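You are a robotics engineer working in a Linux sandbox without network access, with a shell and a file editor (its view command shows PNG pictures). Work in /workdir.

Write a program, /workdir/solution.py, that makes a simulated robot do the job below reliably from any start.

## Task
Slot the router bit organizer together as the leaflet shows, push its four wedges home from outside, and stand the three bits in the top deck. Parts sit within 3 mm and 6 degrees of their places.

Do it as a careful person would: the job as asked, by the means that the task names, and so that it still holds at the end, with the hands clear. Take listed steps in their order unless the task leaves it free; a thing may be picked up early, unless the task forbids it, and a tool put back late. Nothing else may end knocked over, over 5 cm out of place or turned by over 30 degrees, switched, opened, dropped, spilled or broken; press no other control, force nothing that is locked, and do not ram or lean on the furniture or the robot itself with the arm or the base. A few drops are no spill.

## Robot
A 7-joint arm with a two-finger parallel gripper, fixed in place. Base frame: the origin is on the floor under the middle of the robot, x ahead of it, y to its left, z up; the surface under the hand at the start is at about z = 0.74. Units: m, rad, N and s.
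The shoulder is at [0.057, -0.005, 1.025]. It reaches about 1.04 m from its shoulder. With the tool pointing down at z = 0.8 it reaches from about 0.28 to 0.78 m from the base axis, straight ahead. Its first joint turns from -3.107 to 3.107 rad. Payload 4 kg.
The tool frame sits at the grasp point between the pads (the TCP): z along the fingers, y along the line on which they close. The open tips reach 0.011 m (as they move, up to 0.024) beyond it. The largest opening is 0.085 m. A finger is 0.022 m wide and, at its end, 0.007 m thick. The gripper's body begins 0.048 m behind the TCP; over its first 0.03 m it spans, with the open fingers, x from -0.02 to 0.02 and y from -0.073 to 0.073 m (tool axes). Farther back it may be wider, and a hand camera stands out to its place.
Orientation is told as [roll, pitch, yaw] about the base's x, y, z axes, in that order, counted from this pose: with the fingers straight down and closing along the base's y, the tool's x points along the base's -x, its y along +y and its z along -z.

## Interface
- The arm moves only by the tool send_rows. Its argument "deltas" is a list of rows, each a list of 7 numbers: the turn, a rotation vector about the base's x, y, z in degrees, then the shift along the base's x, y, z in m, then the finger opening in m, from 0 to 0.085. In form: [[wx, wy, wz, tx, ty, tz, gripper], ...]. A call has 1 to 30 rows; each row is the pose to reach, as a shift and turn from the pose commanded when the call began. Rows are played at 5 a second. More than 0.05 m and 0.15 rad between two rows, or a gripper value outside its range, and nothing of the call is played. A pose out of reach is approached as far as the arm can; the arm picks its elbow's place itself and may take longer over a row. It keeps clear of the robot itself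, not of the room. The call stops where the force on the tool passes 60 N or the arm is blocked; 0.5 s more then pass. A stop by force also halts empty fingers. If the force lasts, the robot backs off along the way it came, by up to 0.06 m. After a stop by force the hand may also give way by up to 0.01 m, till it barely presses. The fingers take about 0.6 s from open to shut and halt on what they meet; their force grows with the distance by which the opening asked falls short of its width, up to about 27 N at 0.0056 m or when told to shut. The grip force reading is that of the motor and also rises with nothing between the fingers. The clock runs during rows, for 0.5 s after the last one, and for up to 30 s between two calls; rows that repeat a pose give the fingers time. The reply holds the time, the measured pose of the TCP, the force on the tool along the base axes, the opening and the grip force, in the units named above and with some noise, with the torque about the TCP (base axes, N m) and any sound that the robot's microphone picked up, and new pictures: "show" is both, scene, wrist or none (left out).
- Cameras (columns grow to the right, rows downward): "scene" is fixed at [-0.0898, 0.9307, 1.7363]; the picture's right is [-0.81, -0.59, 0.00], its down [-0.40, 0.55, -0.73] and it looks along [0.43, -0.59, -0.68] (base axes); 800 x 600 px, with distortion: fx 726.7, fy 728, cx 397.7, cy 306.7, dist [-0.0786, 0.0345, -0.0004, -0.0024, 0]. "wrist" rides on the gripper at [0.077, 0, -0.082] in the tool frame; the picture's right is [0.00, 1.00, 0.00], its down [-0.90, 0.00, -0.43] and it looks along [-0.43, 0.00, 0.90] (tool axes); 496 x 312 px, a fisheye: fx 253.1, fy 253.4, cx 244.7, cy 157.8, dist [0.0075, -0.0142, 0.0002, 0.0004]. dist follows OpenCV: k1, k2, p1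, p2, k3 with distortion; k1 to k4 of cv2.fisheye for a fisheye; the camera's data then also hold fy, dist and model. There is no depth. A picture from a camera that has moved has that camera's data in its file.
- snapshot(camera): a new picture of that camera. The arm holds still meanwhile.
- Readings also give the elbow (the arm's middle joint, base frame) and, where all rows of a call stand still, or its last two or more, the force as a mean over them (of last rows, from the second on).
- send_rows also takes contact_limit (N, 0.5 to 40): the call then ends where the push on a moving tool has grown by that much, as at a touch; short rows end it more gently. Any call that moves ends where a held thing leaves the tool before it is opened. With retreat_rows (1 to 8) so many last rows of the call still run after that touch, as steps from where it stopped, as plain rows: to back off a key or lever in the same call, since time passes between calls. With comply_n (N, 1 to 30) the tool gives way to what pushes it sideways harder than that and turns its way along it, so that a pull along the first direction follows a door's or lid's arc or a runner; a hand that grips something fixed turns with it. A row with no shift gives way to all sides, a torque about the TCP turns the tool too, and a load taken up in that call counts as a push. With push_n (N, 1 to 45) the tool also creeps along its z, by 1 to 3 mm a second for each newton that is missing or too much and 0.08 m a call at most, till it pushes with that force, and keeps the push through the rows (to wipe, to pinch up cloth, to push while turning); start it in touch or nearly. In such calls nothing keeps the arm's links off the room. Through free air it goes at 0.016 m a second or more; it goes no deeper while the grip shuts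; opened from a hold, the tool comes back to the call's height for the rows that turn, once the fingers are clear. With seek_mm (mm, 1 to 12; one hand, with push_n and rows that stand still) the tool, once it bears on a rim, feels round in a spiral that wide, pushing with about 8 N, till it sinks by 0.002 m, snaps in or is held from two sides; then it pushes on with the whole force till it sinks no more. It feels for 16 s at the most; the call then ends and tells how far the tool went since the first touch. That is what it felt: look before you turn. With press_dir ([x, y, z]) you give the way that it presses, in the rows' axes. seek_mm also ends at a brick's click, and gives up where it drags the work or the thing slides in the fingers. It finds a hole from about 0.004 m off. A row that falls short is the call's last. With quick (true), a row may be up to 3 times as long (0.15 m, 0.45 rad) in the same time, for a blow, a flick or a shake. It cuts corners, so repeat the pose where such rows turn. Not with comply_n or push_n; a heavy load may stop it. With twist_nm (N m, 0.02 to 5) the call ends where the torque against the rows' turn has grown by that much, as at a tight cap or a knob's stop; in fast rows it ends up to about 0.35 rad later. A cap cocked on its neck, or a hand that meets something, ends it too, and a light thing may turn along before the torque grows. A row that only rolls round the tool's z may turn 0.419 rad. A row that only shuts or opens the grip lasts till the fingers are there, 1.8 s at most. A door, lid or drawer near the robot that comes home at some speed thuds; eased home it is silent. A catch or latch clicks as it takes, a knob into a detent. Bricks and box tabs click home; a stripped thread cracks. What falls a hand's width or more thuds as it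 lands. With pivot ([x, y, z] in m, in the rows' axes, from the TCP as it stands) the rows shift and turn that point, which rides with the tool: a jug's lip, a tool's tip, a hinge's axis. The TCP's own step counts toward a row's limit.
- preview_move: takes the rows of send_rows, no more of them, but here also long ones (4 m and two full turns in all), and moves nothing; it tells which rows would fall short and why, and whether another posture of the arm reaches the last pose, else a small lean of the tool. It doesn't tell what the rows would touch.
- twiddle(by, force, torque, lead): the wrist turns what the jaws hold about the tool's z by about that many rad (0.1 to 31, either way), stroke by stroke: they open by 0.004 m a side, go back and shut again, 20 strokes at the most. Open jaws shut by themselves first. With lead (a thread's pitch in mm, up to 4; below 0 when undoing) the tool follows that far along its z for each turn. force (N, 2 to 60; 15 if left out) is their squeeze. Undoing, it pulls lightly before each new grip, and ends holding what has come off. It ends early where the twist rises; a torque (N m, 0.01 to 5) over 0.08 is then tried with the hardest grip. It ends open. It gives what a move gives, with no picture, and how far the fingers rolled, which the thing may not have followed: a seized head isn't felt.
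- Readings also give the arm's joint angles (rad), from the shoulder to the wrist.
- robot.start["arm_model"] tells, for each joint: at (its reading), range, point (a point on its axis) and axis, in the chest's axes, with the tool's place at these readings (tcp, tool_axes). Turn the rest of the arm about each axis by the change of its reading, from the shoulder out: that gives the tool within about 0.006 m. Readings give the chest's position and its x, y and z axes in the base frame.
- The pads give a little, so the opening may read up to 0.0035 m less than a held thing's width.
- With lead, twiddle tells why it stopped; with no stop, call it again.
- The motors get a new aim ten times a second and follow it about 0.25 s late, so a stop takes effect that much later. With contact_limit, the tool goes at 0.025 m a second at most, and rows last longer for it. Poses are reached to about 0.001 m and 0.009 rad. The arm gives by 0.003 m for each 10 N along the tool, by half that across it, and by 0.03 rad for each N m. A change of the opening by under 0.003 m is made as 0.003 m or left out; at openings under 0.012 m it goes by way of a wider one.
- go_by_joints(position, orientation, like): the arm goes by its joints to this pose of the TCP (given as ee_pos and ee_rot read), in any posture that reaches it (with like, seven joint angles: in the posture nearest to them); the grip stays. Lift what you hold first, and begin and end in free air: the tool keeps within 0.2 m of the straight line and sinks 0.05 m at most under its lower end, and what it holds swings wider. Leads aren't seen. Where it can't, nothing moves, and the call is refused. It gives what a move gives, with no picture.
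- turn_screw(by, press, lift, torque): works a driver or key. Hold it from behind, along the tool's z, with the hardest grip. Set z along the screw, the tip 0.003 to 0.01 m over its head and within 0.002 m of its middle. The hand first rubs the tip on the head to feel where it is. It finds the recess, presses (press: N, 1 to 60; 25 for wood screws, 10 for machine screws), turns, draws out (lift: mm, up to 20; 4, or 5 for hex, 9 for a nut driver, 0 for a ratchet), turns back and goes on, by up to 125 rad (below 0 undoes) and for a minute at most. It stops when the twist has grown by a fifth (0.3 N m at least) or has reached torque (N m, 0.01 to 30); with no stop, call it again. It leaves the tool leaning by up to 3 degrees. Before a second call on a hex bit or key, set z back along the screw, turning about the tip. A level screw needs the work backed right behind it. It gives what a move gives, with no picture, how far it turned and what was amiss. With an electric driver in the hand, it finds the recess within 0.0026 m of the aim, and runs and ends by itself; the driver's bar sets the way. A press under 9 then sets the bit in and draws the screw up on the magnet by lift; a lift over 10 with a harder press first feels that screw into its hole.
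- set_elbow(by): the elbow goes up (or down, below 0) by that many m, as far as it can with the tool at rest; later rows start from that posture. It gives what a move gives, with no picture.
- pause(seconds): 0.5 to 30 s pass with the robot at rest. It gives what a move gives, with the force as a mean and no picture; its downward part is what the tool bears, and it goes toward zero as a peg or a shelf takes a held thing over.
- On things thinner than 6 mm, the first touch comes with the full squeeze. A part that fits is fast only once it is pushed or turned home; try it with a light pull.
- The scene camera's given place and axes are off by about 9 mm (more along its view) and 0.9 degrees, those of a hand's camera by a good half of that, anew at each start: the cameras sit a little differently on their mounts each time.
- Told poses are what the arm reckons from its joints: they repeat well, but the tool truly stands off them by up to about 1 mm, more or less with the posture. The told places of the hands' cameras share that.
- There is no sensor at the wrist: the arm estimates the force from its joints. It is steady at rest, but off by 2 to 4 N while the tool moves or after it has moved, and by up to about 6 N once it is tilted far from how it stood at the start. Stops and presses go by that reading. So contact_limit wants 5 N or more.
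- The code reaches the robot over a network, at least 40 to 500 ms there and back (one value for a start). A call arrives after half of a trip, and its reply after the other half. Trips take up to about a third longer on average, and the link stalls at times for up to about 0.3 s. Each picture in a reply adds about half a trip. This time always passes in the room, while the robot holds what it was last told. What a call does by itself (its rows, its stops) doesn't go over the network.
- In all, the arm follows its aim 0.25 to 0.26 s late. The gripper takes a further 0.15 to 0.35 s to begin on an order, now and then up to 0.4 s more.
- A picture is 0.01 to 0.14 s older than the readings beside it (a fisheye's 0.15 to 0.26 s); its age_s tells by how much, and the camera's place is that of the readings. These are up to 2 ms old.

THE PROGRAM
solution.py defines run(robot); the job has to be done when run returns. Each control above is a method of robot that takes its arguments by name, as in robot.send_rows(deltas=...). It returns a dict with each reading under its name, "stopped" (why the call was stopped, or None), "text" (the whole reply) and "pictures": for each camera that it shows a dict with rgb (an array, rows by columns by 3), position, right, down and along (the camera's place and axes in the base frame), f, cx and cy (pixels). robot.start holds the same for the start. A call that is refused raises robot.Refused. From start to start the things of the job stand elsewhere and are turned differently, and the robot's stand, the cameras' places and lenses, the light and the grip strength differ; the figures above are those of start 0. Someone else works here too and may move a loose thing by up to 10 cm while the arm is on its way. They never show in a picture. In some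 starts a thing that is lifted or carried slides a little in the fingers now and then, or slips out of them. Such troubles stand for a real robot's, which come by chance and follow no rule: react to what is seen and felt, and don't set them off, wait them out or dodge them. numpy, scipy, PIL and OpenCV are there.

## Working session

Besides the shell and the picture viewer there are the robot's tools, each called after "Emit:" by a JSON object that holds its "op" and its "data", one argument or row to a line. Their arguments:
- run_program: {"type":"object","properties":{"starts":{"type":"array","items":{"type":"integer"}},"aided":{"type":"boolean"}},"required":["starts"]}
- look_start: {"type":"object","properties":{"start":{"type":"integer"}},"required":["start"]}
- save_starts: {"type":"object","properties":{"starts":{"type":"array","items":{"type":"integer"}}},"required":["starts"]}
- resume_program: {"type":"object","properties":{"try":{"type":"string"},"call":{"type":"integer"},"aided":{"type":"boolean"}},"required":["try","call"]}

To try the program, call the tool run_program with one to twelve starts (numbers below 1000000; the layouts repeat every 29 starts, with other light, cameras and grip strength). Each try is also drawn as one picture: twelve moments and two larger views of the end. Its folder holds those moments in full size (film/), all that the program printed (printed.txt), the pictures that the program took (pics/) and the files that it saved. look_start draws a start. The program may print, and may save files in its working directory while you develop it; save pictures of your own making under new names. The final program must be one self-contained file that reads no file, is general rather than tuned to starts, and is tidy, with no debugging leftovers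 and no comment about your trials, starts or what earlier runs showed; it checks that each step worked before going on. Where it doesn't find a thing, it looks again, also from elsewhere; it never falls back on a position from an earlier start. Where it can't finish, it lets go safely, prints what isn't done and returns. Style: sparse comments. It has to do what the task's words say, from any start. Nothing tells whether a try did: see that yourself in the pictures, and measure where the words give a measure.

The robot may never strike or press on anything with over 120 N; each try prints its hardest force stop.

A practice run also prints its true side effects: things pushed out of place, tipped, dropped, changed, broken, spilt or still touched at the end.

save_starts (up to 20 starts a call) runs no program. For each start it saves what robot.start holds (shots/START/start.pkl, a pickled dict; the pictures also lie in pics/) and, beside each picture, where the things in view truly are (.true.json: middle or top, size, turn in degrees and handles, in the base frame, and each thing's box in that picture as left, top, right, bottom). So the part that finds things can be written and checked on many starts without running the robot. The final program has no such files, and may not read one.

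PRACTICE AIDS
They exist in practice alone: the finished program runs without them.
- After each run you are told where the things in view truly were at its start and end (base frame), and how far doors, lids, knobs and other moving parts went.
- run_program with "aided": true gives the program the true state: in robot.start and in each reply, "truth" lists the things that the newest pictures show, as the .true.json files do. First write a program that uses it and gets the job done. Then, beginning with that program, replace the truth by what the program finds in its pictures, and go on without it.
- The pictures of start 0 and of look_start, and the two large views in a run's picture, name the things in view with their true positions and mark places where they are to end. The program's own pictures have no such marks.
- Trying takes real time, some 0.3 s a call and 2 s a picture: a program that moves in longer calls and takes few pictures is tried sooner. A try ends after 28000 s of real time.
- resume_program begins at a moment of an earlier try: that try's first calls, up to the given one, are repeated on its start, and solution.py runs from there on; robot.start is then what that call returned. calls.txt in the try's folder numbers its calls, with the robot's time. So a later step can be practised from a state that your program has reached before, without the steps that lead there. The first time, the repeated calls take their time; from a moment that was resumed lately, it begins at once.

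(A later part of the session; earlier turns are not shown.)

```bash
cd /workdir && sed -n 431,840p src/j_job.py
```

```text
        self.arm.glide(backed(self.arm.aim, BACK), 0.012)

    def take(self, body, grasp):
        """Grip a body and lift it; False if it has to be planned for anew."""
        arm = self.arm
        views = self.approach(body, grasp)
        if not views:
            return False
        hand, body.views = body.pose @ grasp.seat, []
        if self.reach_in(hand, grasp.opening) and self.confirm(body, views + [self.look()]):
            offset = untwist(inverse(arm.pose) @ body.pose @ grasp.seat) * IN_PLANE
            arm.fingers(0)
            if -0.004 < arm.opening - grasp.width < 0.002:
                self.held, self.seat, self.lean = body, twist(offset) @ inverse(grasp.seat), downward(arm.pose)
                score, change = self.fit_held(self.look(), self.seat, IN_HAND)
                self.note('gripped', d=untwist(change) / SIZES / 1e3, s=score / 1e3)
                if score > 0.3:
                    self.seeming, self.seat = change @ self.seat, twist(untwist(change) * (1 - IN_PLANE)) @ self.seat
                    body.steady, body.least = False, SURE
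                    self.loose.remove(body)
                    self.letdowns.clear()
                    arm.nudge(0.025 * EZ, 0.008)
                    self.check_hold()
                    return True
                self.held = None
        body.missed.append(hand)
        self.back_out(grasp.opening)
        return False

    def let_go(self, opening):
        self.check_hold()
        self.loose.append(self.held)
        self.held = None
        self.back_out(opening)

    def stops(self, body, others, rest):
        """Goals that set the body down on bare bench, in all headings, near it and within easy reach."""
        plan = self.plan
        cloud = np.vstack([other.cloud[::3, :2] for other in others])
        free = self.bare & self.area & (cKDTree(cloud).query(plan.xy, distance_upper_bound=0.005)[0] > 0.005)
        space = (ndimage.distance_transform_edt(free) * plan.cell).astype(np.float32)
        way = (np.linalg.norm(plan.xy - body.middle[:2], axis=-1)
               + 3 * np.maximum(np.abs(np.linalg.norm(plan.xy, axis=-1) - 0.55) - 0.07, 0))
        for yaw in np.arange(8) * np.pi / 4:
            there = body.at(turn(EZ, yaw) @ rest)
            footprint = plan.stencil(there.cloud[:, :2] - there.middle[:2], body.radius) > 0
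            clear = cv2.erode(space, footprint.astype(np.uint8))
            cost = np.where(clear > 0.008, way + 12 * np.maximum(0.045 - clear, 0), np.inf)
            for _ in range(3):
                if cost.min() < np.inf:
                    spot = plan.xy.reshape(-1, 2)[cost.argmin()]
                    cost[np.linalg.norm(plan.xy - spot, axis=-1) < 0.1] = np.inf
                    yield Goal(pose(np.r_[spot - there.middle[:2], TABLE - there.cloud[:, 2].min()]) @ there.pose)

    def rack_stops(self, body, others):
        """Goals that stand the rail across the empty rack, where a finger has room below its notch."""
        box = np.array([[body.low, body.high]])
        return [Goal(T, seat=-14 * MM) for rack in others if rack.kind == 'rack' and rack.pose[2, 2] > 0.9
                for y, yaw in itertools.product((-0.06, 0, 0.06), np.arange(8) * np.pi / 4)
                for T in [rack.pose @ flat(0, y, 14 * MM, yaw)] if abs(np.sin(yaw)) < 0.9
                and Room([other for other in others if other is not rack]).gap(T, box, 0.01) > 0.006]

    def set_down(self, goal, opening):
        body = self.held
        self.travel(goal.before(0.035) @ inverse(self.seat))
        self.watch_hold(self.look())
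        if self.arm.glide(goal.before(0.012) @ inverse(self.seat), 0.005, contact_limit=8):
            self.arm.glide(goal.before(-0.0015) @ inverse(self.seat), 0.002, contact_limit=7)
        self.let_go(opening)
        body.pose = shift(z=max(0, TABLE - body.cloud[:, 2].min())) @ body.pose
        level_spin(body)
        if body.radius > 0.05 and np.abs(body.pose[2, :3]).max() < 0.95:
            self.refind(body)

    def park(self, origin, opening):
        """Put the held part back, or else down in the same way where the hand can get to as it holds it now."""
        room, rest = Room(self.bodies), pose((0, 0, 0), origin.pose[:3, :3])
        for goal in itertools.chain([origin], self.stops(self.held, self.bodies, rest), [origin]):
            poses = [goal.before(height) @ inverse(self.seat) for height in (0, 0.035)]
            if reach_cost(poses) < 1.5 and room.hand_gap(poses, opening) > 0.5 * MM:
                break
        self.set_down(goal, opening)

    # ------------------------------------------------------------ fitting a part

    def goal_now(self, goal):
        return min(slot_goals(goal.slot, self.frame(goal.slot)), key=lambda g: apart(g.pose, goal.pose)[1])

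    def sight(self, goal, pushed):
        """Look at the held part and its slot; the goal as it stands now, or None if the part isn't made out."""
        for attempt in range(3):
            view = self.look()
            if not self.watch_hold(view, pushed or attempt > 0):
                self.arm.nudge(-0.012 * goal.way, 0.005)
            elif self.track([view], goal.slot.parents, pushed):
                return self.goal_now(goal)
            else:
                self.arm.nudge(-goal.way * max(0, goal.travel + 0.012 - self.shortfall(goal)), 0.005)
                self.relocate()
                self.bring(self.goal_now(goal))
        return None

    def bring(self, goal):
        self.travel(shift(z=0.02) @ goal.before(0.012) @ inverse(self.seat))

    def shortfall(self, goal):
        self.check_hold()
        return (goal.pose[:3, 3] - self.held.pose[:3, 3]) @ goal.way

    def swaying(self, poses, axes, width):
        """The poses with a swing or a spiral added, across the floor plate's axes, that ends in the middle."""
        count, R = len(poses), self.floor.pose[:3, :3]
        phase = np.arange(1, count + 1)[:, None] * np.pi / 3 + [0, QUARTER][:len(axes)]
        size = width * np.minimum(np.linspace(0.5, 1.2, count), np.arange(count)[::-1] / 2)[:, None]
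        return [pose(T[:3, 3] + R @ [x, y, 0], rotation(EZ * yaw) @ T[:3, :3])
                for T, (x, y, yaw) in zip(poses, size * np.sin(phase) @ axes)]

    def push(self, goal, start):
        """Push on from the start pose till the part is stopped or a little past its goal.

        A long part would only turn in the fingers if one end caught, so it sways as it passes each rim.
        """
        short = (goal.pose - start @ self.seat)[:3, 3] @ goal.way
        poses = [start] * 2
        for depth, axes in goal.slot.rims if self.held.kind in ('rail', 'deck') else []:
            if short > depth + 3 * MM:
                steps = np.linspace(1.5, -4, 20)[:, None] * MM + depth
                zone = self.swaying([pose(move) @ start for move in (short - steps) * goal.way], axes, 1.3 * MM)
                poses += between(poses[-1], zone[0], 0.003) + zone[1:]
        if self.held.kind == 'red bit' and short > 20 * MM:
            # Its head only just clears a wedge's tip, so its shank is slid down the far side of the hole.
            poses += between(start, pose(goal.way * (short - 16 * MM)) @ start, 0.003)
            start = pose(self.floor.pose[:3, 0] * MM) @ start
            poses += between(poses[-1], pose(goal.way * (short - 10 * MM)) @ start, 0.003)
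        end = pose(goal.way * (short + 3 * MM - goal.slot.left)) @ start
        self.arm.follow(poses + between(poses[-1], end, 0.003) + [end], contact_limit=10)
        self.note('push', short=self.shortfall(goal), off=self.floor.pose[:3, :3].T @ (self.held.pose - goal.pose)[:3, 3],
                      rot=rotvec(inverse(goal.pose) @ self.held.pose) / DEG / 1e3)
        return self.shortfall(goal)

    def wiggle(self, goal, width):
        """Bear lightly on the rim that has caught the part, and feel from side to side."""
        short = self.shortfall(goal)
        axes = next((axes for depth, axes in goal.slot.rims[::-1] if short < depth + 3 * MM), goal.slot.rims[0][1])
        poses = [pose(depth * MM * goal.way) @ self.arm.aim for depth in np.linspace(-0.5, 2.1, 29)]
        self.arm.follow(self.swaying(poses, axes, width))
        self.check_hold()

    def insert(self, goal):
        """Bring the held part to its slot and push it in; False if it won't go."""
        arm, left, pushed, tried = self.arm, goal.slot.left, False, False
        lift = shift(z=0.7 * MM * (self.held.kind == 'wedge'))
        self.bring(goal)
        for attempt in range(10):
            tried = tried or pushed
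            goal = self.sight(goal, tried)
            if not goal:
                return False
            astray, short = goal.miss(self.held)
            self.note('miss', astray=astray, short=short)
            deep = short < left + min(8 * MM, 0.4 * (goal.travel - left))
            if pushed and deep and astray < 3 * MM + self.held.radius / 25:
                return True
            hover = lift @ goal.before(0.004) @ inverse(self.seat)
            distance, angle = apart(arm.pose, hover)
            pushed = distance < 3 * MM and angle < DEG
            if pushed:
                short, width = self.push(goal, hover), 1.4 * MM
                while short > left + 3 * MM and width < 3 * MM:
                    self.wiggle(goal, width)
                    before, short = short, self.push(goal, arm.aim)
                    width += 0.7 * MM * (before - short < 4 * MM)
            else:
                arm.glide(hover, 0.004, contact_limit=8)
                sag = self.shortfall(Goal(goal.pose))
                if self.held.kind == 'wedge' and self.shortfall(goal) > goal.travel and 2 * MM < sag < 12 * MM:
                    self.note('SAG', sag=sag)
                    self.seat = inverse(arm.pose) @ shift(z=-sag) @ self.held.pose
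            self.check_hold()
        return False

    def inspect(self, body, goal, opening):
        """Measure a part that has just been let go in its slot; a wedge is measured as it is pushed home."""
        if goal.slot.left:
            return
        views = [self.look()]
        if self.stand_off(backed(self.arm.aim, -BACK), opening, ASIDE):
            views.append(self.look())
        self.track(views, goal.slot.parents)
        body.pose = self.goal_now(goal).pose
        self.verify(body, views)

    def verify(self, body, views):
        """Refine a part in its slot; a bit must show clearly, since one that lies across its hole looks much alike."""
        if not self.confirm(body, views, recent=len(views), least=0.57 if body.kind in BITS else 0.27):
            self.refind(body)

    def pinch_home(self, slot, body, short):
        """Push a wedge in from outside, with the other finger behind its post; how far short it then is."""
        arm, width = self.arm, PINCHED + short
        body.pose = self.frame(slot) @ slot.place @ shift(short)
        span = Body('wedge and post', [block((22 - width / MM, 22), (-6, 6), (0, 20))], body.pose)
        grips = either_way([(22 - width / 2 / MM, 0, 15)], EX, width / MM, 0, 4)
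        grasp = plan_grasp(span, [Goal(body.pose)], self.bodies, grips=grips)
        if not (grasp and self.travel(backed(body.pose @ grasp.seat, BACK), grasp.opening)):
            return short
        self.track([self.look()], slot.parents)
        home = self.frame(slot) @ slot.place
        if self.reach_in(home @ shift(short) @ grasp.seat, grasp.opening):
            gaps = np.repeat(np.linspace(short, 0, int(short / 0.004) + 1), 2)
            arm.follow([home @ shift((short + gap) / 2) @ grasp.seat for gap in gaps], gaps + PINCHED + 3 * MM)
            arm.glide(home @ shift(short / 2) @ grasp.seat)
            arm.fingers(0)
            short = arm.opening - PINCHED
        self.note('pinch', opening=arm.opening)
        self.back_out(max(arm.opening, PINCHED) + 0.012)
        body.pose = home @ shift(short)
        return short

    def adopt(self, slots):
        """Count a part that is in one of the slots as built, a wedge once it is home; False if there's none."""
        for slot, body in itertools.product(slots, self.loose):
            if body.kind == slot.kind:
                astray, short = min(goal.miss(body) for goal in slot_goals(slot, self.frame(slot)))
                if self.engaged(slot, body) and slot.left:
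                    short = self.pinch_home(slot, body, max(short, 0))
                    if short < -2 * MM:
                        self.refind(body)
                elif abs(short) > 3 * MM or astray > (4 if body.kind in BITS else 3) * MM:
                    continue
                self.note('adopt', slot.name, astray=astray, short=short)
                if abs(short) < (2 if slot.left else 3) * MM:
                    self.loose.remove(body)
                    body.pose, slot.body = self.frame(slot) @ slot.place, body
                return True
        return False

    def engaged(self, slot, body):
        """Whether a body is at least part of the way into a slot, going by its middle alone."""
        offset = apply(self.frame(slot) @ slot.place, (body.low + body.high) / 2) - body.middle
        way = self.floor.pose[:3, :3] @ slot.way
        return np.linalg.norm(np.cross(offset, way)) < 9 * MM and -6 * MM < offset @ way < slot.travel - 2 * MM

    def plan_way(self, body, goals, others, limit, halts):
        """The first grasp of a way to a goal on which the body is set down so many times, or None.

        It is stood upright at the last halt and laid down at the one before; an earlier one only moves it.
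        """
        if not halts:
            return plan_grasp(body, goals, others + [body], min(limit, 25))
        best, as_is = None, [pose((0, 0, 0), body.pose[:3, :3])]
        for rest in (STANDINGS.get(body.kind, [UPRIGHT]), LAYINGS.get(body.kind, ON_SIDES[:1]), as_is)[halts - 1]:
            stops = list(self.stops(body, others, rest))
            stops += self.rack_stops(body, others) if halts == 1 and body.kind == 'rail' else []
            for attempt in range(8):
                grasp = plan_grasp(body, stops, others + [body], limit - REGRIP * halts ** 2)
                if not grasp:
                    break
                T = grasp.goal.pose
                stops = [stop for stop in stops
                         if apart(stop.pose, T)[1] > 0.1 or halts == 1 and stop is not grasp.goal]
                if halts == 1 and body.kind == 'deck':
                    T = flat(*T[:2, 3], TABLE, heading(T))
                onward = self.plan_way(body.at(T), goals, others, limit - REGRIP - grasp.cost, halts - 1)
                if onward:
                    grasp.cost += REGRIP + onward.cost
                    best, limit = grasp, grasp.cost - halts ** 2
        return best

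    def wanted(self, slots):
        """The loose parts for these slots, or just a large one that lies against the organizer."""
        bodies = [body for body in self.loose if body.kind in [slot.kind for slot in slots]]
        organizer = cKDTree(np.vstack([body.cloud for body in self.built]))
        return [body for body in bodies if body.radius > 0.05 and body.cloud[:, 2].max() > TABLE + 0.02
                and organizer.query(body.cloud)[0].min() < 4 * MM] or bodies

    def choose(self, slots):
        """The body and grasp that serve one of the slots best; a fallen part comes first, as it may be in the way."""
        goals = {body: [goal for slot in slots if slot.kind == body.kind for goal in slot_goals(slot, self.frame(slot))]
                 for body in self.wanted(slots)}
        for bodies in ([body for body in goals if body is self.fallen], goals):
            best, limit = None, 70
            for halts, worth in enumerate((0, 5, 12, 69)):
                for body in bodies:
                    grasp = limit > worth and self.plan_way(body, goals[body], self.besides(body), limit, halts)
                    if grasp:
                        best, limit = (body, grasp), grasp.cost
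            if best:
                return best
        return self.hindrance(goals)

    def hindrance(self, goals):
        """A loose part that keeps the hand from a wanted one, and the grasp that sets it aside."""
        for body, other in itertools.product(goals, self.loose):
            if other is body or not body.doubts or cKDTree(other.cloud).query(body.cloud)[0].min() > 0.09:
                continue
            stops = [stop for stop in self.stops(other, self.besides(other), pose((0, 0, 0), other.pose[:3, :3]))
                     if np.linalg.norm(other.at(stop.pose).middle - body.middle) > 0.1 + other.radius]
            grasp = plan_grasp(other, stops, self.bodies)
            if grasp and any(self.plan_way(body, goals[body], self.besides(body, other), 70, n) for n in range(4)):
                return other, grasp
        return None, None

    def free_up(self, slots):
        """Look again at a part for which there's no grasp; if it still has none, push it into the open."""
        for body in self.wanted(slots):
            if body.doubts < 6:
                body.doubts += 1
                shove = body.doubts > 1 and plan_shove(body, self.bodies, self.plan.inland(self.area))
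                if shove and self.travel(backed(shove[0], BACK), 0):
                    self.note('SHOVE')
                    if self.reach_in(shove[0], 0):
                        self.arm.glide(shove[1], 0.005, contact_limit=8)
                    self.back_out(0)
                return self.refind(body)
        raise Failed(f'the {slots[0].kind} lies where it cannot be gripped')

    def fetch(self, kinds):
        """Look all over for a missing part, at last also for a faint likeness and where finds came to nothing."""
        for least in (SURE, FAINT):
            if any(self.refind(part(kind, self.floor.pose, least)) for kind in kinds):
                return
            self.letdowns.clear()
        raise Failed(f'the {kinds[0]} was not found')

    def fill(self, slots):
        """Work towards filling one of the slots."""
        if self.adopt(slots):
            return
        if not self.wanted(slots):
            return self.fetch(sorted({slot.kind for slot in slots}))
        body, grasp = self.choose(slots)
        if not grasp:
            return self.free_up(slots)
        goal, origin = grasp.goal, Goal(body.pose)
        try:
            if not self.take(body, grasp):
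                return
            if not goal.slot:
                self.set_down(goal, grasp.release)
            elif self.insert(goal):
                self.let_go(grasp.release)
                self.inspect(body, self.goal_now(goal), grasp.release)
            else:
                self.note('PARK')
                self.arm.nudge(-goal.way * max(0, goal.travel + 0.012 - self.shortfall(goal)), 0.005)
                self.park(origin, grasp.opening)
        except Failed:
            self.park(origin, grasp.opening)
            raise
        except Slipped:
            self.note('SLIPPED')
            self.held, self.fallen = None, body
            self.arm.fingers(grasp.release)
            self.arm.glide(backed(self.arm.aim, BACK), 0.012)
            if goal.slot and self.engaged(goal.slot, body):
                self.loose.append(body)
                self.inspect(body, goal, grasp.release)
            else:
                self.refind(body)

    def audit(self):
        """Look the organizer over; False if a bit is not found in its place again."""
        views = self.views_of(self.floor.middle + 0.06 * EZ, 0.24)
        if not self.track(views):
            views = self.relocate()
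        joined = [slot for slot in self.slots if slot.kind not in BITS]
        fit = Fit([slot.body for slot in joined], [PLAY] * len(joined), views, self.bodies, reaches=(2.5, 1.5))
        self.unseen = [slot for slot, clarity, sighted in zip(joined, fit.clarity, fit.sighted)
                       if clarity @ sighted < 0.33 * sighted.sum()]
        for slot in self.steps[-1]:
            body, slot.body = slot.body, None
            self.loose.append(body)
            self.verify(body, views)
            self.adopt([slot])
        return all(slot.body for slot in self.slots)

    def build(self):
        for step in self.steps:
            for attempt in itertools.count():
                slots = [slot for slot in step if not slot.body]
                if not slots:
                    break
                if attempt > 16 + 6 * len(step):
                    raise Failed(f'the {slots[0].name} would not go in')
                self.fill(slots)

    def withdraw(self):
        here = polar(self.arm.aim, self.arm.joints[6])
        self.travel(unpolar([here[0], 0.48, 1.05, 0, 0, self.side]), OPEN)


def run(robot):
    job = Job(robot)
    try:
        job.survey()
        for attempt in range(3):
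            job.build()
            if job.audit():
                break
    except (Failed, Slipped) as reason:
        print(f'Stopped: {reason}.')
    job.held = None
    job.withdraw()
    missing = [slot.name for slot in job.slots if not slot.body or slot in job.unseen]
    print('Not done: ' + ', '.join(missing) if missing else 'The organizer is built and the bits stand in it.')
```

Emit:
{"op": "run_program", "data": {
  "starts": [174,175,176,177,178,179,180,181,182,183,184,185]
}}

```text
start 174: the program ran to its end; ended at 815 s after 414 calls; force stops 0; side effects: none; picture: runs/044_start174/film.png
truly, at the start (base frame, m): organizer floor middle [0.528, 0.263, 0.748], turned 9.0 degrees; stepped cheek middle [0.542, 0.395, 0.798], turned -90.0 degrees; stepped cheek middle [0.542, 0.455, 0.798], turned -90.0 degrees; notched rail middle [0.5, 0.547, 0.758], turned -32.0 degrees; drilled deck middle [0.41, -0.22, 0.746], turned -90.0 degrees; locking wedge middle [0.653, 0.003, 0.751], turned -178.0 degrees; locking wedge middle [0.586, -0.276, 0.75], turned 43.0 degrees; drilled deck middle [0.49, -0.161, 0.746], turned -81.0 degrees; locking wedge middle [0.678, 0.124, 0.75], turned -114.0 degrees; locking wedge middle [0.575, -0.139, 0.75], turned 117.0 degrees; red router bit middle [0.668, -0.324, 0.762], turned 22.0 degrees; yellow router bit middle [0.813, -0.158, 0.765], turned 155.0 degrees; blue router bit middle [0.423, -0.025, 0.766], turned -157.0 degrees
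truly, at the end (base frame, m): organizer floor middle [0.528, 0.262, 0.748], turned 9.0 degrees; stepped cheek middle [0.454, 0.247, 0.798], turned 8.0 degrees; stepped cheek middle [0.602, 0.269, 0.798], turned 8.0 degrees; notched rail middle [0.536, 0.21, 0.772], turned -171.0 degrees; drilled deck middle [0.523, 0.292, 0.83], turned 8.0 degrees; locking wedge middle [0.6, 0.303, 0.846], turned 8.0 degrees; locking wedge middle [0.608, 0.246, 0.812], turned 9.0 degrees; drilled deck middle [0.532, 0.234, 0.796], turned 9.0 degrees; locking wedge middle [0.447, 0.281, 0.846], turned -171.0 degrees; locking wedge middle [0.455, 0.222, 0.812], turned -171.0 degrees; red router bit middle [0.483, 0.286, 0.83], turned 89.0 degrees; yellow router bit middle [0.523, 0.293, 0.833], turned -167.0 degrees; blue router bit middle [0.564, 0.298, 0.834], turned -119.0 degrees; leaflet middle [0.832, 0.168, 0.873], turned -86.0 degrees
The organizer is built and the bits stand in it.

start 175: the program ran to its end; ended at 616 s after 332 calls; force stops 0; side effects: none; picture: runs/044_start175/film.png
truly, at the start (base frame, m): organizer floor middle [0.328, 0.417, 0.748], turned -46.0 degrees; stepped cheek middle [0.174, 0.591, 0.798], turned -45.0 degrees; stepped cheek middle [0.132, 0.634, 0.798], turned -45.0 degrees; notched rail middle [0.01, 0.719, 0.758], turned -14.0 degrees; drilled deck middle [0.447, 0.107, 0.746], turned -33.0 degrees; locking wedge middle [0.451, 0.474, 0.751], turned 153.0 degrees; locking wedge middle [0.568, 0.23, 0.75], turned -52.0 degrees; drilled deck middle [0.559, 0.147, 0.746], turned -45.0 degrees; locking wedge middle [0.537, 0.351, 0.75], turned 44.0 degrees; locking wedge middle [0.418, 0.298, 0.752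], turned 160.0 degrees; red router bit middle [0.632, 0.233, 0.762], turned 59.0 degrees; yellow router bit middle [0.515, 0.296, 0.765], turned -56.0 degrees; blue router bit middle [0.69, 0.135, 0.766], turned 35.0 degrees
truly, at the end (base frame, m): organizer floor middle [0.326, 0.417, 0.748], turned -46.0 degrees; stepped cheek middle [0.271, 0.468, 0.798], turned -45.0 degrees; stepped cheek middle [0.377, 0.361, 0.798], turned -46.0 degrees; notched rail middle [0.289, 0.38, 0.772], turned -46.0 degrees; drilled deck middle [0.349, 0.439, 0.83], turned -45.0 degrees; locking wedge middle [0.252, 0.453, 0.812], turned 134.0 degrees; locking wedge middle [0.403, 0.384, 0.846], turned -45.0 degrees; drilled deck middle [0.307, 0.398, 0.796], turned -46.0 degrees; locking wedge middle [0.361, 0.343, 0.812], turned -45.0 degrees; locking wedge middle [0.295, 0.494, 0.846], turned 135.0 degrees; red router bit middle [0.319, 0.469, 0.83], turned 103.0 degrees; yellow router bit middle [0.349, 0.44, 0.833], turned -26.0 degrees; blue router bit middle [0.378, 0.41, 0.834], turned 79.0 degrees; leaflet middle [0.626, 0.54, 0.873], turned -38.0 degrees
The organizer is built and the bits stand in it.

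start 176: the program ran to its end; ended at 975 s after 461 calls; force stops 0; side effects: none; picture: runs/044_start176/film.png
truly, at the start (base frame, m): organizer floor middle [0.46, 0.159, 0.748], turned -94.0 degrees; stepped cheek middle [0.491, 0.345, 0.798], turned -90.0 degrees; stepped cheek middle [0.491, 0.405, 0.798], turned -90.0 degrees; notched rail middle [0.418, 0.517, 0.758], turned 52.0 degrees; drilled deck middle [0.321, -0.304, 0.746], turned -82.0 degrees; locking wedge middle [0.592, -0.02, 0.752], turned 87.0 degrees; locking wedge middle [0.416, -0.056, 0.752], turned 132.0 degrees; drilled deck middle [0.437, -0.247, 0.746], turned -84.0 degrees; locking wedge middle [0.542, -0.005, 0.752], turned 97.0 degrees; locking wedge middle [0.377, 0.004, 0.751], turned 178.0 degrees; red router bit middle [0.554, -0.317, 0.762], turned 12.0 degrees; yellow router bit middle [0.5, -0.054, 0.767], turned -1.0 degrees; blue router bit middle [0.376, -0.108, 0.766], turned -27.0 degrees; leaflet middle [0.744, 0.226, 0.873], turned -93.0 degrees
truly, at the end (base frame, m): organizer floor middle [0.461, 0.145, 0.748], turned -91.0 degrees; stepped cheek middle [0.459, 0.22, 0.798], turned -91.0 degrees; stepped cheek middle [0.455, 0.07, 0.798], turned -91.0 degrees; notched rail middle [0.409, 0.147, 0.772], turned 89.0 degrees; drilled deck middle [0.492, 0.144, 0.83], turned -91.0 degrees; locking wedge middle [0.494, 0.222, 0.846], turned 89.0 degrees; locking wedge middle [0.431, 0.068, 0.812], turned -91.0 degrees; drilled deck middle [0.433, 0.146, 0.796], turned -91.0 degrees; locking wedge middle [0.435, 0.224, 0.812], turned 89.0 degrees; locking wedge middle [0.49, 0.067, 0.846], turned -91.0 degrees; red router bit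 middle [0.493, 0.186, 0.83], turned 70.0 degrees; yellow router bit middle [0.492, 0.145, 0.833], turned 28.0 degrees; blue router bit middle [0.49, 0.102, 0.834], turned 2.0 degrees; leaflet middle [0.744, 0.226, 0.873], turned -93.0 degrees
The organizer is built and the bits stand in it.

start 177: the program ran to its end; ended at 641 s after 352 calls; force stops 0; side effects: none; picture: runs/044_start177/film.png
truly, at the start (base frame, m): organizer floor middle [0.506, 0.112, 0.748], turned -166.0 degrees; stepped cheek middle [0.441, 0.295, 0.798], turned -90.0 degrees; stepped cheek middle [0.441, 0.355, 0.798], turned -90.0 degrees; notched rail middle [0.471, 0.509, 0.758], turned 148.0 degrees; drilled deck middle [0.311, -0.181, 0.746], turned 98.0 degrees; locking wedge middle [0.482, -0.162, 0.75], turned -32.0 degrees; locking wedge middle [0.635, -0.276, 0.75], turned 23.0 degrees; drilled deck middle [0.39, -0.25, 0.746], turned -91.0 degrees; locking wedge middle [0.463, -0.101, 0.752], turned 65.0 degrees; locking wedge middle [0.465, -0.336, 0.75], turned -49.0 degrees; red router bit middle [0.416, -0.081, 0.764], turned 27.0 degrees; yellow router bit middle [0.611, -0.02, 0.765], turned -75.0 degrees; blue router bit middle [0.654, -0.316, 0.766], turned -100.0 degrees; leaflet middle [0.786, 0.02, 0.873], turned -96.0 degrees
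truly, at the end (base frame, m): organizer floor middle [0.506, 0.113, 0.748], turned -165.0 degrees; stepped cheek middle [0.578, 0.135, 0.798], turned -165.0 degrees; stepped cheek middle [0.433, 0.097, 0.798], turned -165.0 degrees; notched rail middle [0.493, 0.163, 0.772], turned -165.0 degrees; drilled deck middle [0.514, 0.082, 0.83], turned -165.0 degrees; locking wedge middle [0.59, 0.102, 0.846], turned 15.0 degrees; locking wedge middle [0.44, 0.062, 0.846], turned -165.0 degrees; drilled deck middle [0.499, 0.139, 0.796], turned 15.0 degrees; locking wedge middle [0.424, 0.119, 0.812], turned -165.0 degrees; locking wedge middle [0.575, 0.159, 0.812], turned 15.0 degrees; red router bit middle [0.555, 0.092, 0.83], turned 57.0 degrees; yellow router bit middle [0.515, 0.082, 0.833], turned -60.0 degrees; blue router bit middle [0.474, 0.071, 0.834], turned -70.0 degrees; leaflet middle [0.786, 0.02, 0.873], turned -96.0 degrees
The organizer is built and the bits stand in it.

start 178: the program ran to its end; ended at 964 s after 472 calls; force stops 0; side effects: none; picture: runs/044_start178/film.png
truly, at the start (base frame, m): organizer floor middle [0.252, 0.462, 0.748], turned -96.0 degrees; stepped cheek middle [0.139, 0.627, 0.798], turned -45.0 degrees; stepped cheek middle [0.097, 0.669, 0.798], turned -45.0 degrees; notched rail middle [0.005, 0.767, 0.758], turned -28.0 degrees; drilled deck middle [0.419, 0.129, 0.746], turned -49.0 degrees; locking wedge middle [0.277, 0.237, 0.75], turned -44.0 degrees; locking wedge middle [0.41, 0.28, 0.75], turned -81.0 degrees; drilled deck middle [0.507, 0.16, 0.746], turned -47.0 degrees; locking wedge middle [0.468, 0.394, 0.752], turned 23.0 degrees; locking wedge middle [0.492,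 0.323, 0.75], turned 162.0 degrees; red router bit middle [0.614, 0.244, 0.762], turned 63.0 degrees; yellow router bit middle [0.608, 0.452, 0.765], turned 176.0 degrees; blue router bit middle [0.317, 0.279, 0.766], turned 173.0 degrees
truly, at the end (base frame, m): organizer floor middle [0.252, 0.463, 0.748], turned -96.0 degrees; stepped cheek middle [0.241, 0.389, 0.798], turned -96.0 degrees; stepped cheek middle [0.257, 0.538, 0.798], turned -96.0 degrees; notched rail middle [0.2, 0.468, 0.772], turned 84.0 degrees; drilled deck middle [0.284, 0.46, 0.83], turned -96.0 degrees; locking wedge middle [0.292, 0.538, 0.846], turned 86.0 degrees; locking wedge middle [0.276, 0.383, 0.846], turned -96.0 degrees; drilled deck middle [0.225, 0.466, 0.796], turned 84.0 degrees; locking wedge middle [0.233, 0.544, 0.812], turned 84.0 degrees; locking wedge middle [0.217, 0.389, 0.812], turned -96.0 degrees; red router bit middle [0.289, 0.501, 0.83], turned 103.0 degrees; yellow router bit middle [0.284, 0.46, 0.833], turned -160.0 degrees; blue router bit middle [0.28, 0.418, 0.834], turned -91.0 degrees; leaflet middle [0.425, 0.733, 0.873], turned -45.0 degrees
The organizer is built and the bits stand in it.

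start 179: the program ran to its end; ended at 699 s after 385 calls; force stops 0; side effects: none; picture: runs/044_start179/film.png
truly, at the start (base frame, m): organizer floor middle [0.501, 0.042, 0.748], turned -101.0 degrees; stepped cheek middle [0.441, 0.345, 0.798], turned -90.0 degrees; stepped cheek middle [0.441, 0.405, 0.798], turned -90.0 degrees; notched rail middle [0.51, 0.491, 0.758], turned -177.0 degrees; drilled deck middle [0.312, -0.108, 0.746], turned -82.0 degrees; locking wedge middle [0.517, -0.326, 0.75], turned -104.0 degrees; locking wedge middle [0.521, -0.138, 0.75], turned 69.0 degrees; drilled deck middle [0.39, -0.2, 0.746], turned -91.0 degrees; locking wedge middle [0.589, -0.362, 0.75], turned 0.0 degrees; locking wedge middle [0.29, -0.272, 0.75], turned 130.0 degrees; red router bit middle [0.646, -0.33, 0.762], turned -133.0 degrees; yellow router bit middle [0.47, -0.151, 0.765], turned 72.0 degrees; blue router bit middle [0.458, -0.275, 0.766], turned 142.0 degrees
truly, at the end (base frame, m): organizer floor middle [0.5, 0.042, 0.748], turned -101.0 degrees; stepped cheek middle [0.511, 0.116, 0.798], turned -100.0 degrees; stepped cheek middle [0.483, -0.031, 0.798], turned -100.0 degrees; notched rail middle [0.449, 0.051, 0.772], turned 79.0 degrees; drilled deck middle [0.532, 0.036, 0.83], turned -101.0 degrees; locking wedge middle [0.518, -0.04, 0.846], turned -100.0 degrees; locking wedge middle [0.459, -0.029, 0.812], turned -100.0 degrees; drilled deck middle [0.473, 0.047, 0.796], turned -101.0 degrees; locking wedge middle [0.488, 0.123, 0.812], turned 80.0 degrees; locking wedge middle [0.546, 0.112, 0.846], turned 82.0 degrees; red router bit middle [0.539, 0.077, 0.83], turned -97.0 degrees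; yellow router bit middle [0.531, 0.036, 0.833], turned 91.0 degrees; blue router bit middle [0.524, -0.005, 0.834], turned 177.0 degrees; leaflet middle [0.751, 0.033, 0.873], turned -95.0 degrees
The organizer is built and the bits stand in it.

start 180: the program ran to its end; ended at 659 s after 347 calls; force stops 0; side effects: none; picture: runs/044_start180/film.png
truly, at the start (base frame, m): organizer floor middle [0.289, 0.418, 0.748], turned 173.0 degrees; stepped cheek middle [0.174, 0.521, 0.798], turned -45.0 degrees; stepped cheek middle [0.132, 0.563, 0.798], turned -45.0 degrees; notched rail middle [0.061, 0.681, 0.758], turned -103.0 degrees; drilled deck middle [0.382, 0.096, 0.746], turned -50.0 degrees; locking wedge middle [0.399, 0.23, 0.752], turned 6.0 degrees; locking wedge middle [0.425, 0.287, 0.752], turned -13.0 degrees; drilled deck middle [0.682, 0.015, 0.746], turned -25.0 degrees; locking wedge middle [0.727, 0.286, 0.75], turned 131.0 degrees; locking wedge middle [0.467, 0.18, 0.75], turned 86.0 degrees; red router bit middle [0.762, 0.345, 0.762], turned 144.0 degrees; yellow router bit middle [0.556, 0.253, 0.765], turned 73.0 degrees; blue router bit middle [0.578, 0.339, 0.766], turned -130.0 degrees; leaflet middle [0.459, 0.625, 0.873], turned -40.0 degrees
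truly, at the end (base frame, m): organizer floor middle [0.288, 0.416, 0.748], turned 173.0 degrees; stepped cheek middle [0.213, 0.423, 0.798], turned -8.0 degrees; stepped cheek middle [0.363, 0.403, 0.798], turned -8.0 degrees; notched rail middle [0.282, 0.365, 0.772], turned -7.0 degrees; drilled deck middle [0.293, 0.447, 0.83], turned -8.0 degrees; locking wedge middle [0.208, 0.398, 0.812], turned 173.0 degrees; locking wedge middle [0.362, 0.379, 0.812], turned -8.0 degrees; drilled deck middle [0.285, 0.389, 0.796], turned -7.0 degrees; locking wedge middle [0.369, 0.437, 0.846], turned -8.0 degrees; locking wedge middle [0.216, 0.457, 0.846], turned 172.0 degrees; red router bit middle [0.252, 0.453, 0.83], turned 92.0 degrees; yellow router bit middle [0.292, 0.447, 0.833], turned 110.0 degrees; blue router bit middle [0.334, 0.442, 0.834], turned -107.0 degrees; leaflet middle [0.459, 0.625, 0.873], turned -40.0 degrees
The organizer is built and the bits stand in it.

start 181: the program ran to its end; ended at 843 s after 439 calls; force stops 0; side effects: none; picture: runs/044_start181/film.png
truly, at the start (base frame, m): organizer floor middle [0.271, 0.497, 0.748], turned -135.0 degrees; stepped cheek middle [0.174, 0.591, 0.798], turned -45.0 degrees; stepped cheek middle [0.132, 0.634, 0.798], turned -45.0 degrees; notched rail middle [0.05, 0.687, 0.758], turned -96.0 degrees; drilled deck middle [0.521, 0.094, 0.746], turned 144.0 degrees; locking wedge middle [0.445, 0.42, 0.752], turned -45.0 degrees; locking wedge middle [0.78, 0.26, 0.75], turned -75.0 degrees; drilled deck middle [0.612, 0.183, 0.746], turned -65.0 degrees; locking wedge middle [0.412, 0.245, 0.751], turned 38.0 degrees; locking wedge middle [0.55, 0.465,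 0.75], turned -26.0 degrees; red router bit middle [0.391, 0.374, 0.764], turned 30.0 degrees; yellow router bit middle [0.422, 0.34, 0.767], turned -134.0 degrees; blue router bit middle [0.304, 0.352, 0.768], turned 153.0 degrees; leaflet middle [0.633, 0.598, 0.873], turned -38.0 degrees
truly, at the end (base frame, m): organizer floor middle [0.271, 0.497, 0.748], turned -135.0 degrees; stepped cheek middle [0.22, 0.442, 0.798], turned 45.0 degrees; stepped cheek middle [0.326, 0.548, 0.798], turned 45.0 degrees; notched rail middle [0.308, 0.461, 0.772], turned -135.0 degrees; drilled deck middle [0.29, 0.478, 0.796], turned -135.0 degrees; locking wedge middle [0.235, 0.423, 0.812], turned -135.0 degrees; locking wedge middle [0.303, 0.575, 0.846], turned 45.0 degrees; drilled deck middle [0.249, 0.52, 0.83], turned 45.0 degrees; locking wedge middle [0.345, 0.533, 0.812], turned 45.0 degrees; locking wedge middle [0.194, 0.465, 0.846], turned -135.0 degrees; red router bit middle [0.219, 0.491, 0.83], turned 64.0 degrees; yellow router bit middle [0.249, 0.521, 0.833], turned -105.0 degrees; blue router bit middle [0.278, 0.55, 0.834], turned 169.0 degrees
The organizer is built and the bits stand in it.

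start 182: the program ran to its end; ended at 917 s after 440 calls; force stops 0; side effects: none; picture: runs/044_start182/film.png
truly, at the start (base frame, m): organizer floor middle [0.31, 0.457, 0.748], turned 46.0 degrees; stepped cheek middle [0.139, 0.627, 0.798], turned -45.0 degrees; stepped cheek middle [0.097, 0.669, 0.798], turned -45.0 degrees; notched rail middle [0.157, 0.53, 0.759], turned -145.0 degrees; drilled deck middle [0.339, 0.184, 0.746], turned 136.0 degrees; locking wedge middle [0.421, 0.391, 0.752], turned -145.0 degrees; locking wedge middle [0.456, 0.353, 0.751], turned -33.0 degrees; drilled deck middle [0.538, 0.156, 0.746], turned 54.0 degrees; locking wedge middle [0.417, 0.321, 0.751], turned -81.0 degrees; locking wedge middle [0.651, 0.163, 0.75], turned 66.0 degrees; red router bit middle [0.787, 0.256, 0.762], turned -84.0 degrees; yellow router bit middle [0.494, 0.278, 0.765], turned 70.0 degrees; blue router bit middle [0.537, 0.318, 0.766], turned -33.0 degrees
truly, at the end (base frame, m): organizer floor middle [0.312, 0.457, 0.748], turned 47.0 degrees; stepped cheek middle [0.263, 0.399, 0.798], turned 47.0 degrees; stepped cheek middle [0.365, 0.509, 0.799], turned 47.0 degrees; notched rail middle [0.35, 0.421, 0.772], turned -133.0 degrees; drilled deck middle [0.29, 0.478, 0.83], turned -133.0 degrees; locking wedge middle [0.279, 0.38, 0.812], turned -133.0 degrees; locking wedge middle [0.342, 0.534, 0.846], turned 47.0 degrees; drilled deck middle [0.332, 0.438, 0.796], turned 47.0 degrees; locking wedge middle [0.237, 0.42, 0.846], turned -133.0 degrees; locking wedge middle [0.385, 0.494, 0.812], turned 47.0 degrees; red router bit middle [0.261, 0.447, 0.83], turned -67.0 degrees; yellow router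 bit middle [0.29, 0.477, 0.833], turned 102.0 degrees; blue router bit middle [0.318, 0.509, 0.834], turned 0.0 degrees; leaflet middle [0.519, 0.671, 0.873], turned -62.0 degrees
The organizer is built and the bits stand in it.

start 183: the program ran to its end; ended at 759 s after 354 calls; force stops 0; side effects: none; picture: runs/044_start183/film.png
truly, at the start (base frame, m): organizer floor middle [0.503, 0.236, 0.748], turned -85.0 degrees; stepped cheek middle [0.542, 0.395, 0.798], turned -90.0 degrees; stepped cheek middle [0.542, 0.455, 0.798], turned -90.0 degrees; notched rail middle [0.536, 0.601, 0.758], turned -92.0 degrees; drilled deck middle [0.385, -0.266, 0.746], turned -78.0 degrees; locking wedge middle [0.752, -0.098, 0.75], turned 135.0 degrees; locking wedge middle [0.566, 0.039, 0.752], turned -175.0 degrees; drilled deck middle [0.555, -0.174, 0.746], turned 115.0 degrees; locking wedge middle [0.755, -0.168, 0.75], turned 169.0 degrees; locking wedge middle [0.399, 0.075, 0.75], turned 104.0 degrees; red router bit middle [0.578, 0.079, 0.764], turned 82.0 degrees; yellow router bit middle [0.676, 0.157, 0.765], turned 77.0 degrees; blue router bit middle [0.649, 0.087, 0.766], turned -70.0 degrees; leaflet middle [0.872, 0.153, 0.873], turned -87.0 degrees
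truly, at the end (base frame, m): organizer floor middle [0.502, 0.236, 0.748], turned -85.0 degrees; stepped cheek middle [0.493, 0.311, 0.798], turned -85.0 degrees; stepped cheek middle [0.505, 0.161, 0.798], turned -85.0 degrees; notched rail middle [0.45, 0.232, 0.772], turned -85.0 degrees; drilled deck middle [0.533, 0.239, 0.83], turned -85.0 degrees; locking wedge middle [0.468, 0.311, 0.812], turned 95.0 degrees; locking wedge middle [0.481, 0.157, 0.812], turned -85.0 degrees; drilled deck middle [0.475, 0.234, 0.796], turned 95.0 degrees; locking wedge middle [0.539, 0.162, 0.846], turned -86.0 degrees; locking wedge middle [0.527, 0.316, 0.846], turned 94.0 degrees; red router bit middle [0.53, 0.28, 0.83], turned 101.0 degrees; yellow router bit middle [0.534, 0.239, 0.833], turned 82.0 degrees; blue router bit middle [0.536, 0.197, 0.834], turned -65.0 degrees
The organizer is built and the bits stand in it.

start 184: the program ran to its end; ended at 823 s after 367 calls; force stops 0; side effects: none; picture: runs/044_start184/film.png
truly, at the start (base frame, m): organizer floor middle [0.337, 0.5, 0.748], turned 35.0 degrees; stepped cheek middle [0.174, 0.662, 0.798], turned -45.0 degrees; stepped cheek middle [0.132, 0.705, 0.798], turned -45.0 degrees; notched rail middle [0.147, 0.81, 0.758], turned -136.0 degrees; drilled deck middle [0.469, 0.159, 0.746], turned -37.0 degrees; locking wedge middle [0.483, 0.407, 0.752], turned 10.0 degrees; locking wedge middle [0.742, 0.216, 0.75], turned -171.0 degrees; drilled deck middle [0.5, 0.257, 0.746], turned -46.0 degrees; locking wedge middle [0.27, 0.326, 0.75], turned 23.0 degrees; locking wedge middle [0.599, 0.295, 0.75], turned 137.0 degrees; red router bit middle [0.651, 0.22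, 0.762], turned 163.0 degrees; yellow router bit middle [0.656, 0.288, 0.765], turned -52.0 degrees; blue router bit middle [0.555, 0.512, 0.766], turned -160.0 degrees
truly, at the end (base frame, m): organizer floor middle [0.337, 0.5, 0.748], turned 35.0 degrees; stepped cheek middle [0.278, 0.454, 0.798], turned 35.0 degrees; stepped cheek middle [0.4, 0.54, 0.798], turned 35.0 degrees; notched rail middle [0.367, 0.457, 0.772], turned -145.0 degrees; drilled deck middle [0.353, 0.478, 0.796], turned 35.0 degrees; locking wedge middle [0.29, 0.433, 0.812], turned -145.0 degrees; locking wedge middle [0.256, 0.481, 0.846], turned -146.0 degrees; drilled deck middle [0.319, 0.526, 0.83], turned 35.0 degrees; locking wedge middle [0.416, 0.522, 0.812], turned 35.0 degrees; locking wedge middle [0.383, 0.571, 0.846], turned 35.0 degrees; red router bit middle [0.285, 0.502, 0.83], turned -147.0 degrees; yellow router bit middle [0.319, 0.526, 0.833], turned -17.0 degrees; blue router bit middle [0.354, 0.551, 0.834], turned -140.0 degrees
The organizer is built and the bits stand in it.

start 185: the program ran to its end; ended at 727 s after 366 calls; force stops 0; side effects: none; picture: runs/044_start185/film.png
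truly, at the start (base frame, m): organizer floor middle [0.499, 0.072, 0.748], turned 113.0 degrees; stepped cheek middle [0.491, 0.345, 0.798], turned -90.0 degrees; stepped cheek middle [0.491, 0.405, 0.798], turned -90.0 degrees; notched rail middle [0.456, 0.5, 0.758], turned 168.0 degrees; drilled deck middle [0.348, -0.32, 0.746], turned 100.0 degrees; locking wedge middle [0.568, -0.112, 0.75], turned -131.0 degrees; locking wedge middle [0.567, -0.401, 0.75], turned 1.0 degrees; drilled deck middle [0.441, -0.187, 0.746], turned -98.0 degrees; locking wedge middle [0.335, 0.088, 0.75], turned -84.0 degrees; locking wedge middle [0.797, -0.178, 0.75], turned -14.0 degrees; red router bit middle [0.513, -0.361, 0.762], turned 10.0 degrees; yellow router bit middle [0.512, -0.228, 0.765], turned 116.0 degrees; blue router bit middle [0.522, -0.119, 0.766], turned -128.0 degrees
truly, at the end (base frame, m): organizer floor middle [0.499, 0.072, 0.748], turned 113.0 degrees; stepped cheek middle [0.466, 0.139, 0.798], turned -67.0 degrees; stepped cheek middle [0.524, 0.001, 0.798], turned -67.0 degrees; notched rail middle [0.45, 0.051, 0.772], turned 113.0 degrees; drilled deck middle [0.527, 0.083, 0.83], turned 113.0 degrees; locking wedge middle [0.498, 0.155, 0.846], turned 113.0 degrees; locking wedge middle [0.443, 0.131, 0.812], turned 113.0 degrees; drilled deck middle [0.473, 0.06, 0.796], turned -67.0 degrees; locking wedge middle [0.503, -0.011, 0.812], turned -67.0 degrees; locking wedge middle [0.557, 0.012, 0.846], turned -67.0 degrees; red router bit middle [0.511, 0.121, 0.83], turned 64.0 degrees; yellow router bit middle [0.527, 0.083, 0.833], turned 154.0 degrees; blue router bit middle [0.544, 0.044, 0.834], turned -105.0 degrees; leaflet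 middle [0.8, 0.128, 0.873], turned -92.0 degrees
The organizer is built and the bits stand in it.
```

```bash
cd /workdir && cp solution.py solution_v23.py && cat chk.py && python chk.py <<E
174: 528 262 748 9;454 247 798 8;602 269 798 8;536 210 772 -171;523 292 830 8;600 303 846 8;608 246 812 9;532 234 796 9;447 281 846 -171;455 222 812 -171;483 286 830 89;523 293 833 -167;564 298 834 -119
175: 326 417 748 -46;271 468 798 -45;377 361 798 -46;289 380 772 -46;349 439 830 -45;252 453 812 134;403 384 846 -45;307 398 796 -46;361 343 812 -45;295 494 846 135;319 469 830 103;349 440 833 -26;378 410 834 79
176: 461 145 748 -91;459 220 798 -91;455 70 798 -91;409 147 772 89;492 144 830 -91;494 222 846 89;431 68 812 -91;433 146 796 -91;435 224 812 89;490 67 846 -91;493 186 830 70;492 145 833 28;490 102 834 2
177: 506 113 748 -165;578 135 798 -165;433 97 798 -165;493 163 772 -165;514 82 830 -165;590 102 846 15;440 62 846 -165;499 139 796 15;424 119 812 -165;575 159 812 15;555 92 830 57;515 82 833 -60;474 71 834 -70
178: 252 463 748 -96;241 389 798 -96;257 538 798 -96;200 468 772 84;284 460 830 -96;292 538 846 86;276 383 846 -96;225 466 796 84;233 544 812 84;217 389 812 -96;289 501 830 103;284 460 833 -160;280 418 834 -91
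179: 500 42 748 -101;511 116 798 -100;483 -31 798 -100;449 51 772 79;532 36 830 -101;518 -40 846 -100;459 -29 812 -100;473 47 796 -101;488 123 812 80;546 112 846 82;539 77 830 -97;531 36 833 91;524 -5 834 177
180: 288 416 748 173;213 423 798 -8;363 403 798 -8;282 365 772 -7;293 447 830 -8;208 398 812 173;362 379 812 -8;285 389 796 -7;369 437 846 -8;216 457 846 172;252 453 830 92;292 447 833 110;334 442 834 -107
181: 271 497 748 -135;220 442 798 45;326 548 798 45;308 461 772 -135;290 478 796 -135;235 423 812 -135;303 575 846 45;249 520 830 45;345 533 812 45;194 465 846 -135;219 491 830 64;249 521 833 -105;278 550 834 169
182: 312 457 748 47;263 399 798 47;365 509 799 47;350 421 772 -133;290 478 830 -133;279 380 812 -133;342 534 846 47;332 438 796 47;237 420 846 -133;385 494 812 47;261 447 830 -67;290 477 833 102;318 509 834 0
183: 502 236 748 -85;493 311 798 -85;505 161 798 -85;450 232 772 -85;533 239 830 -85;468 311 812 95;481 157 812 -85;475 234 796 95;539 162 846 -86;527 316 846 94;530 280 830 101;534 239 833 82;536 197 834 -65
184: 337 500 748 35;278 454 798 35;400 540 798 35;367 457 772 -145;353 478 796 35;290 433 812 -145;256 481 846 -146;319 526 830 35;416 522 812 35;383 571 846 35;285 502 830 -147;319 526 833 -17;354 551 834 -140
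185: 499 72 748 113;466 139 798 -67;524 1 798 -67;450 51 772 113;527 83 830 113;498 155 846 113;443 131 812 113;473 60 796 -67;503 -11 812 -67;557 12 846 -67;511 121 830 64;527 83 833 154;544 44 834 -105
E
```

```text
import sys,numpy as np
# order: floor, cheek, cheek, rail, deck, wedge, wedge, deck, wedge, wedge, red, yellow, blue (x y z yaw, mm/deg)
N=dict(c=[(s*75,-4,798) for s in(-1,1)],r=[(0,-52.75,772)],d=[(0,-28.4,796),(0,31,830)],w=[(s*77,y,z) for s in(-1,1) for y,z in((-28.4,812),(31,846))],R=[(-42,31,830)],Y=[(0,31,833)],B=[(42,31,834)])
for line in sys.stdin:
    name,rest=line.split(':'); P=np.array([[float(v) for v in p.split()] for p in rest.split(';')]); f=P[0]; best=None
    for h in(0,180):
        a=np.radians(f[3]+h); R=np.array([[np.cos(a),np.sin(a)],[-np.sin(a),np.cos(a)]])
        e=[min(np.linalg.norm(np.r_[R@(p[:2]-f[:2]),p[2]]-n) for n in N[k]) for k,p in zip('ccrdwwdwwRYB',P[1:])]
        if best is None or max(e)<max(best): best=e
    print(name,'worst mm %.1f'%max(best),'worst deg',np.abs((P[1:10,3]-f[3]+90)%180-90).max())
174 worst mm 1.8 worst deg 1.0
175 worst mm 2.2 worst deg 1.0
176 worst mm 1.8 worst deg 0.0
177 worst mm 2.4 worst deg 0.0
178 worst mm 2.0 worst deg 2.0
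179 worst mm 2.3 worst deg 3.0
180 worst mm 2.2 worst deg 1.0
181 worst mm 2.1 worst deg 0.0
182 worst mm 1.8 worst deg 0.0
183 worst mm 1.6 worst deg 1.0
184 worst mm 1.6 worst deg 1.0
185 worst mm 1.8 worst deg 0.0
```

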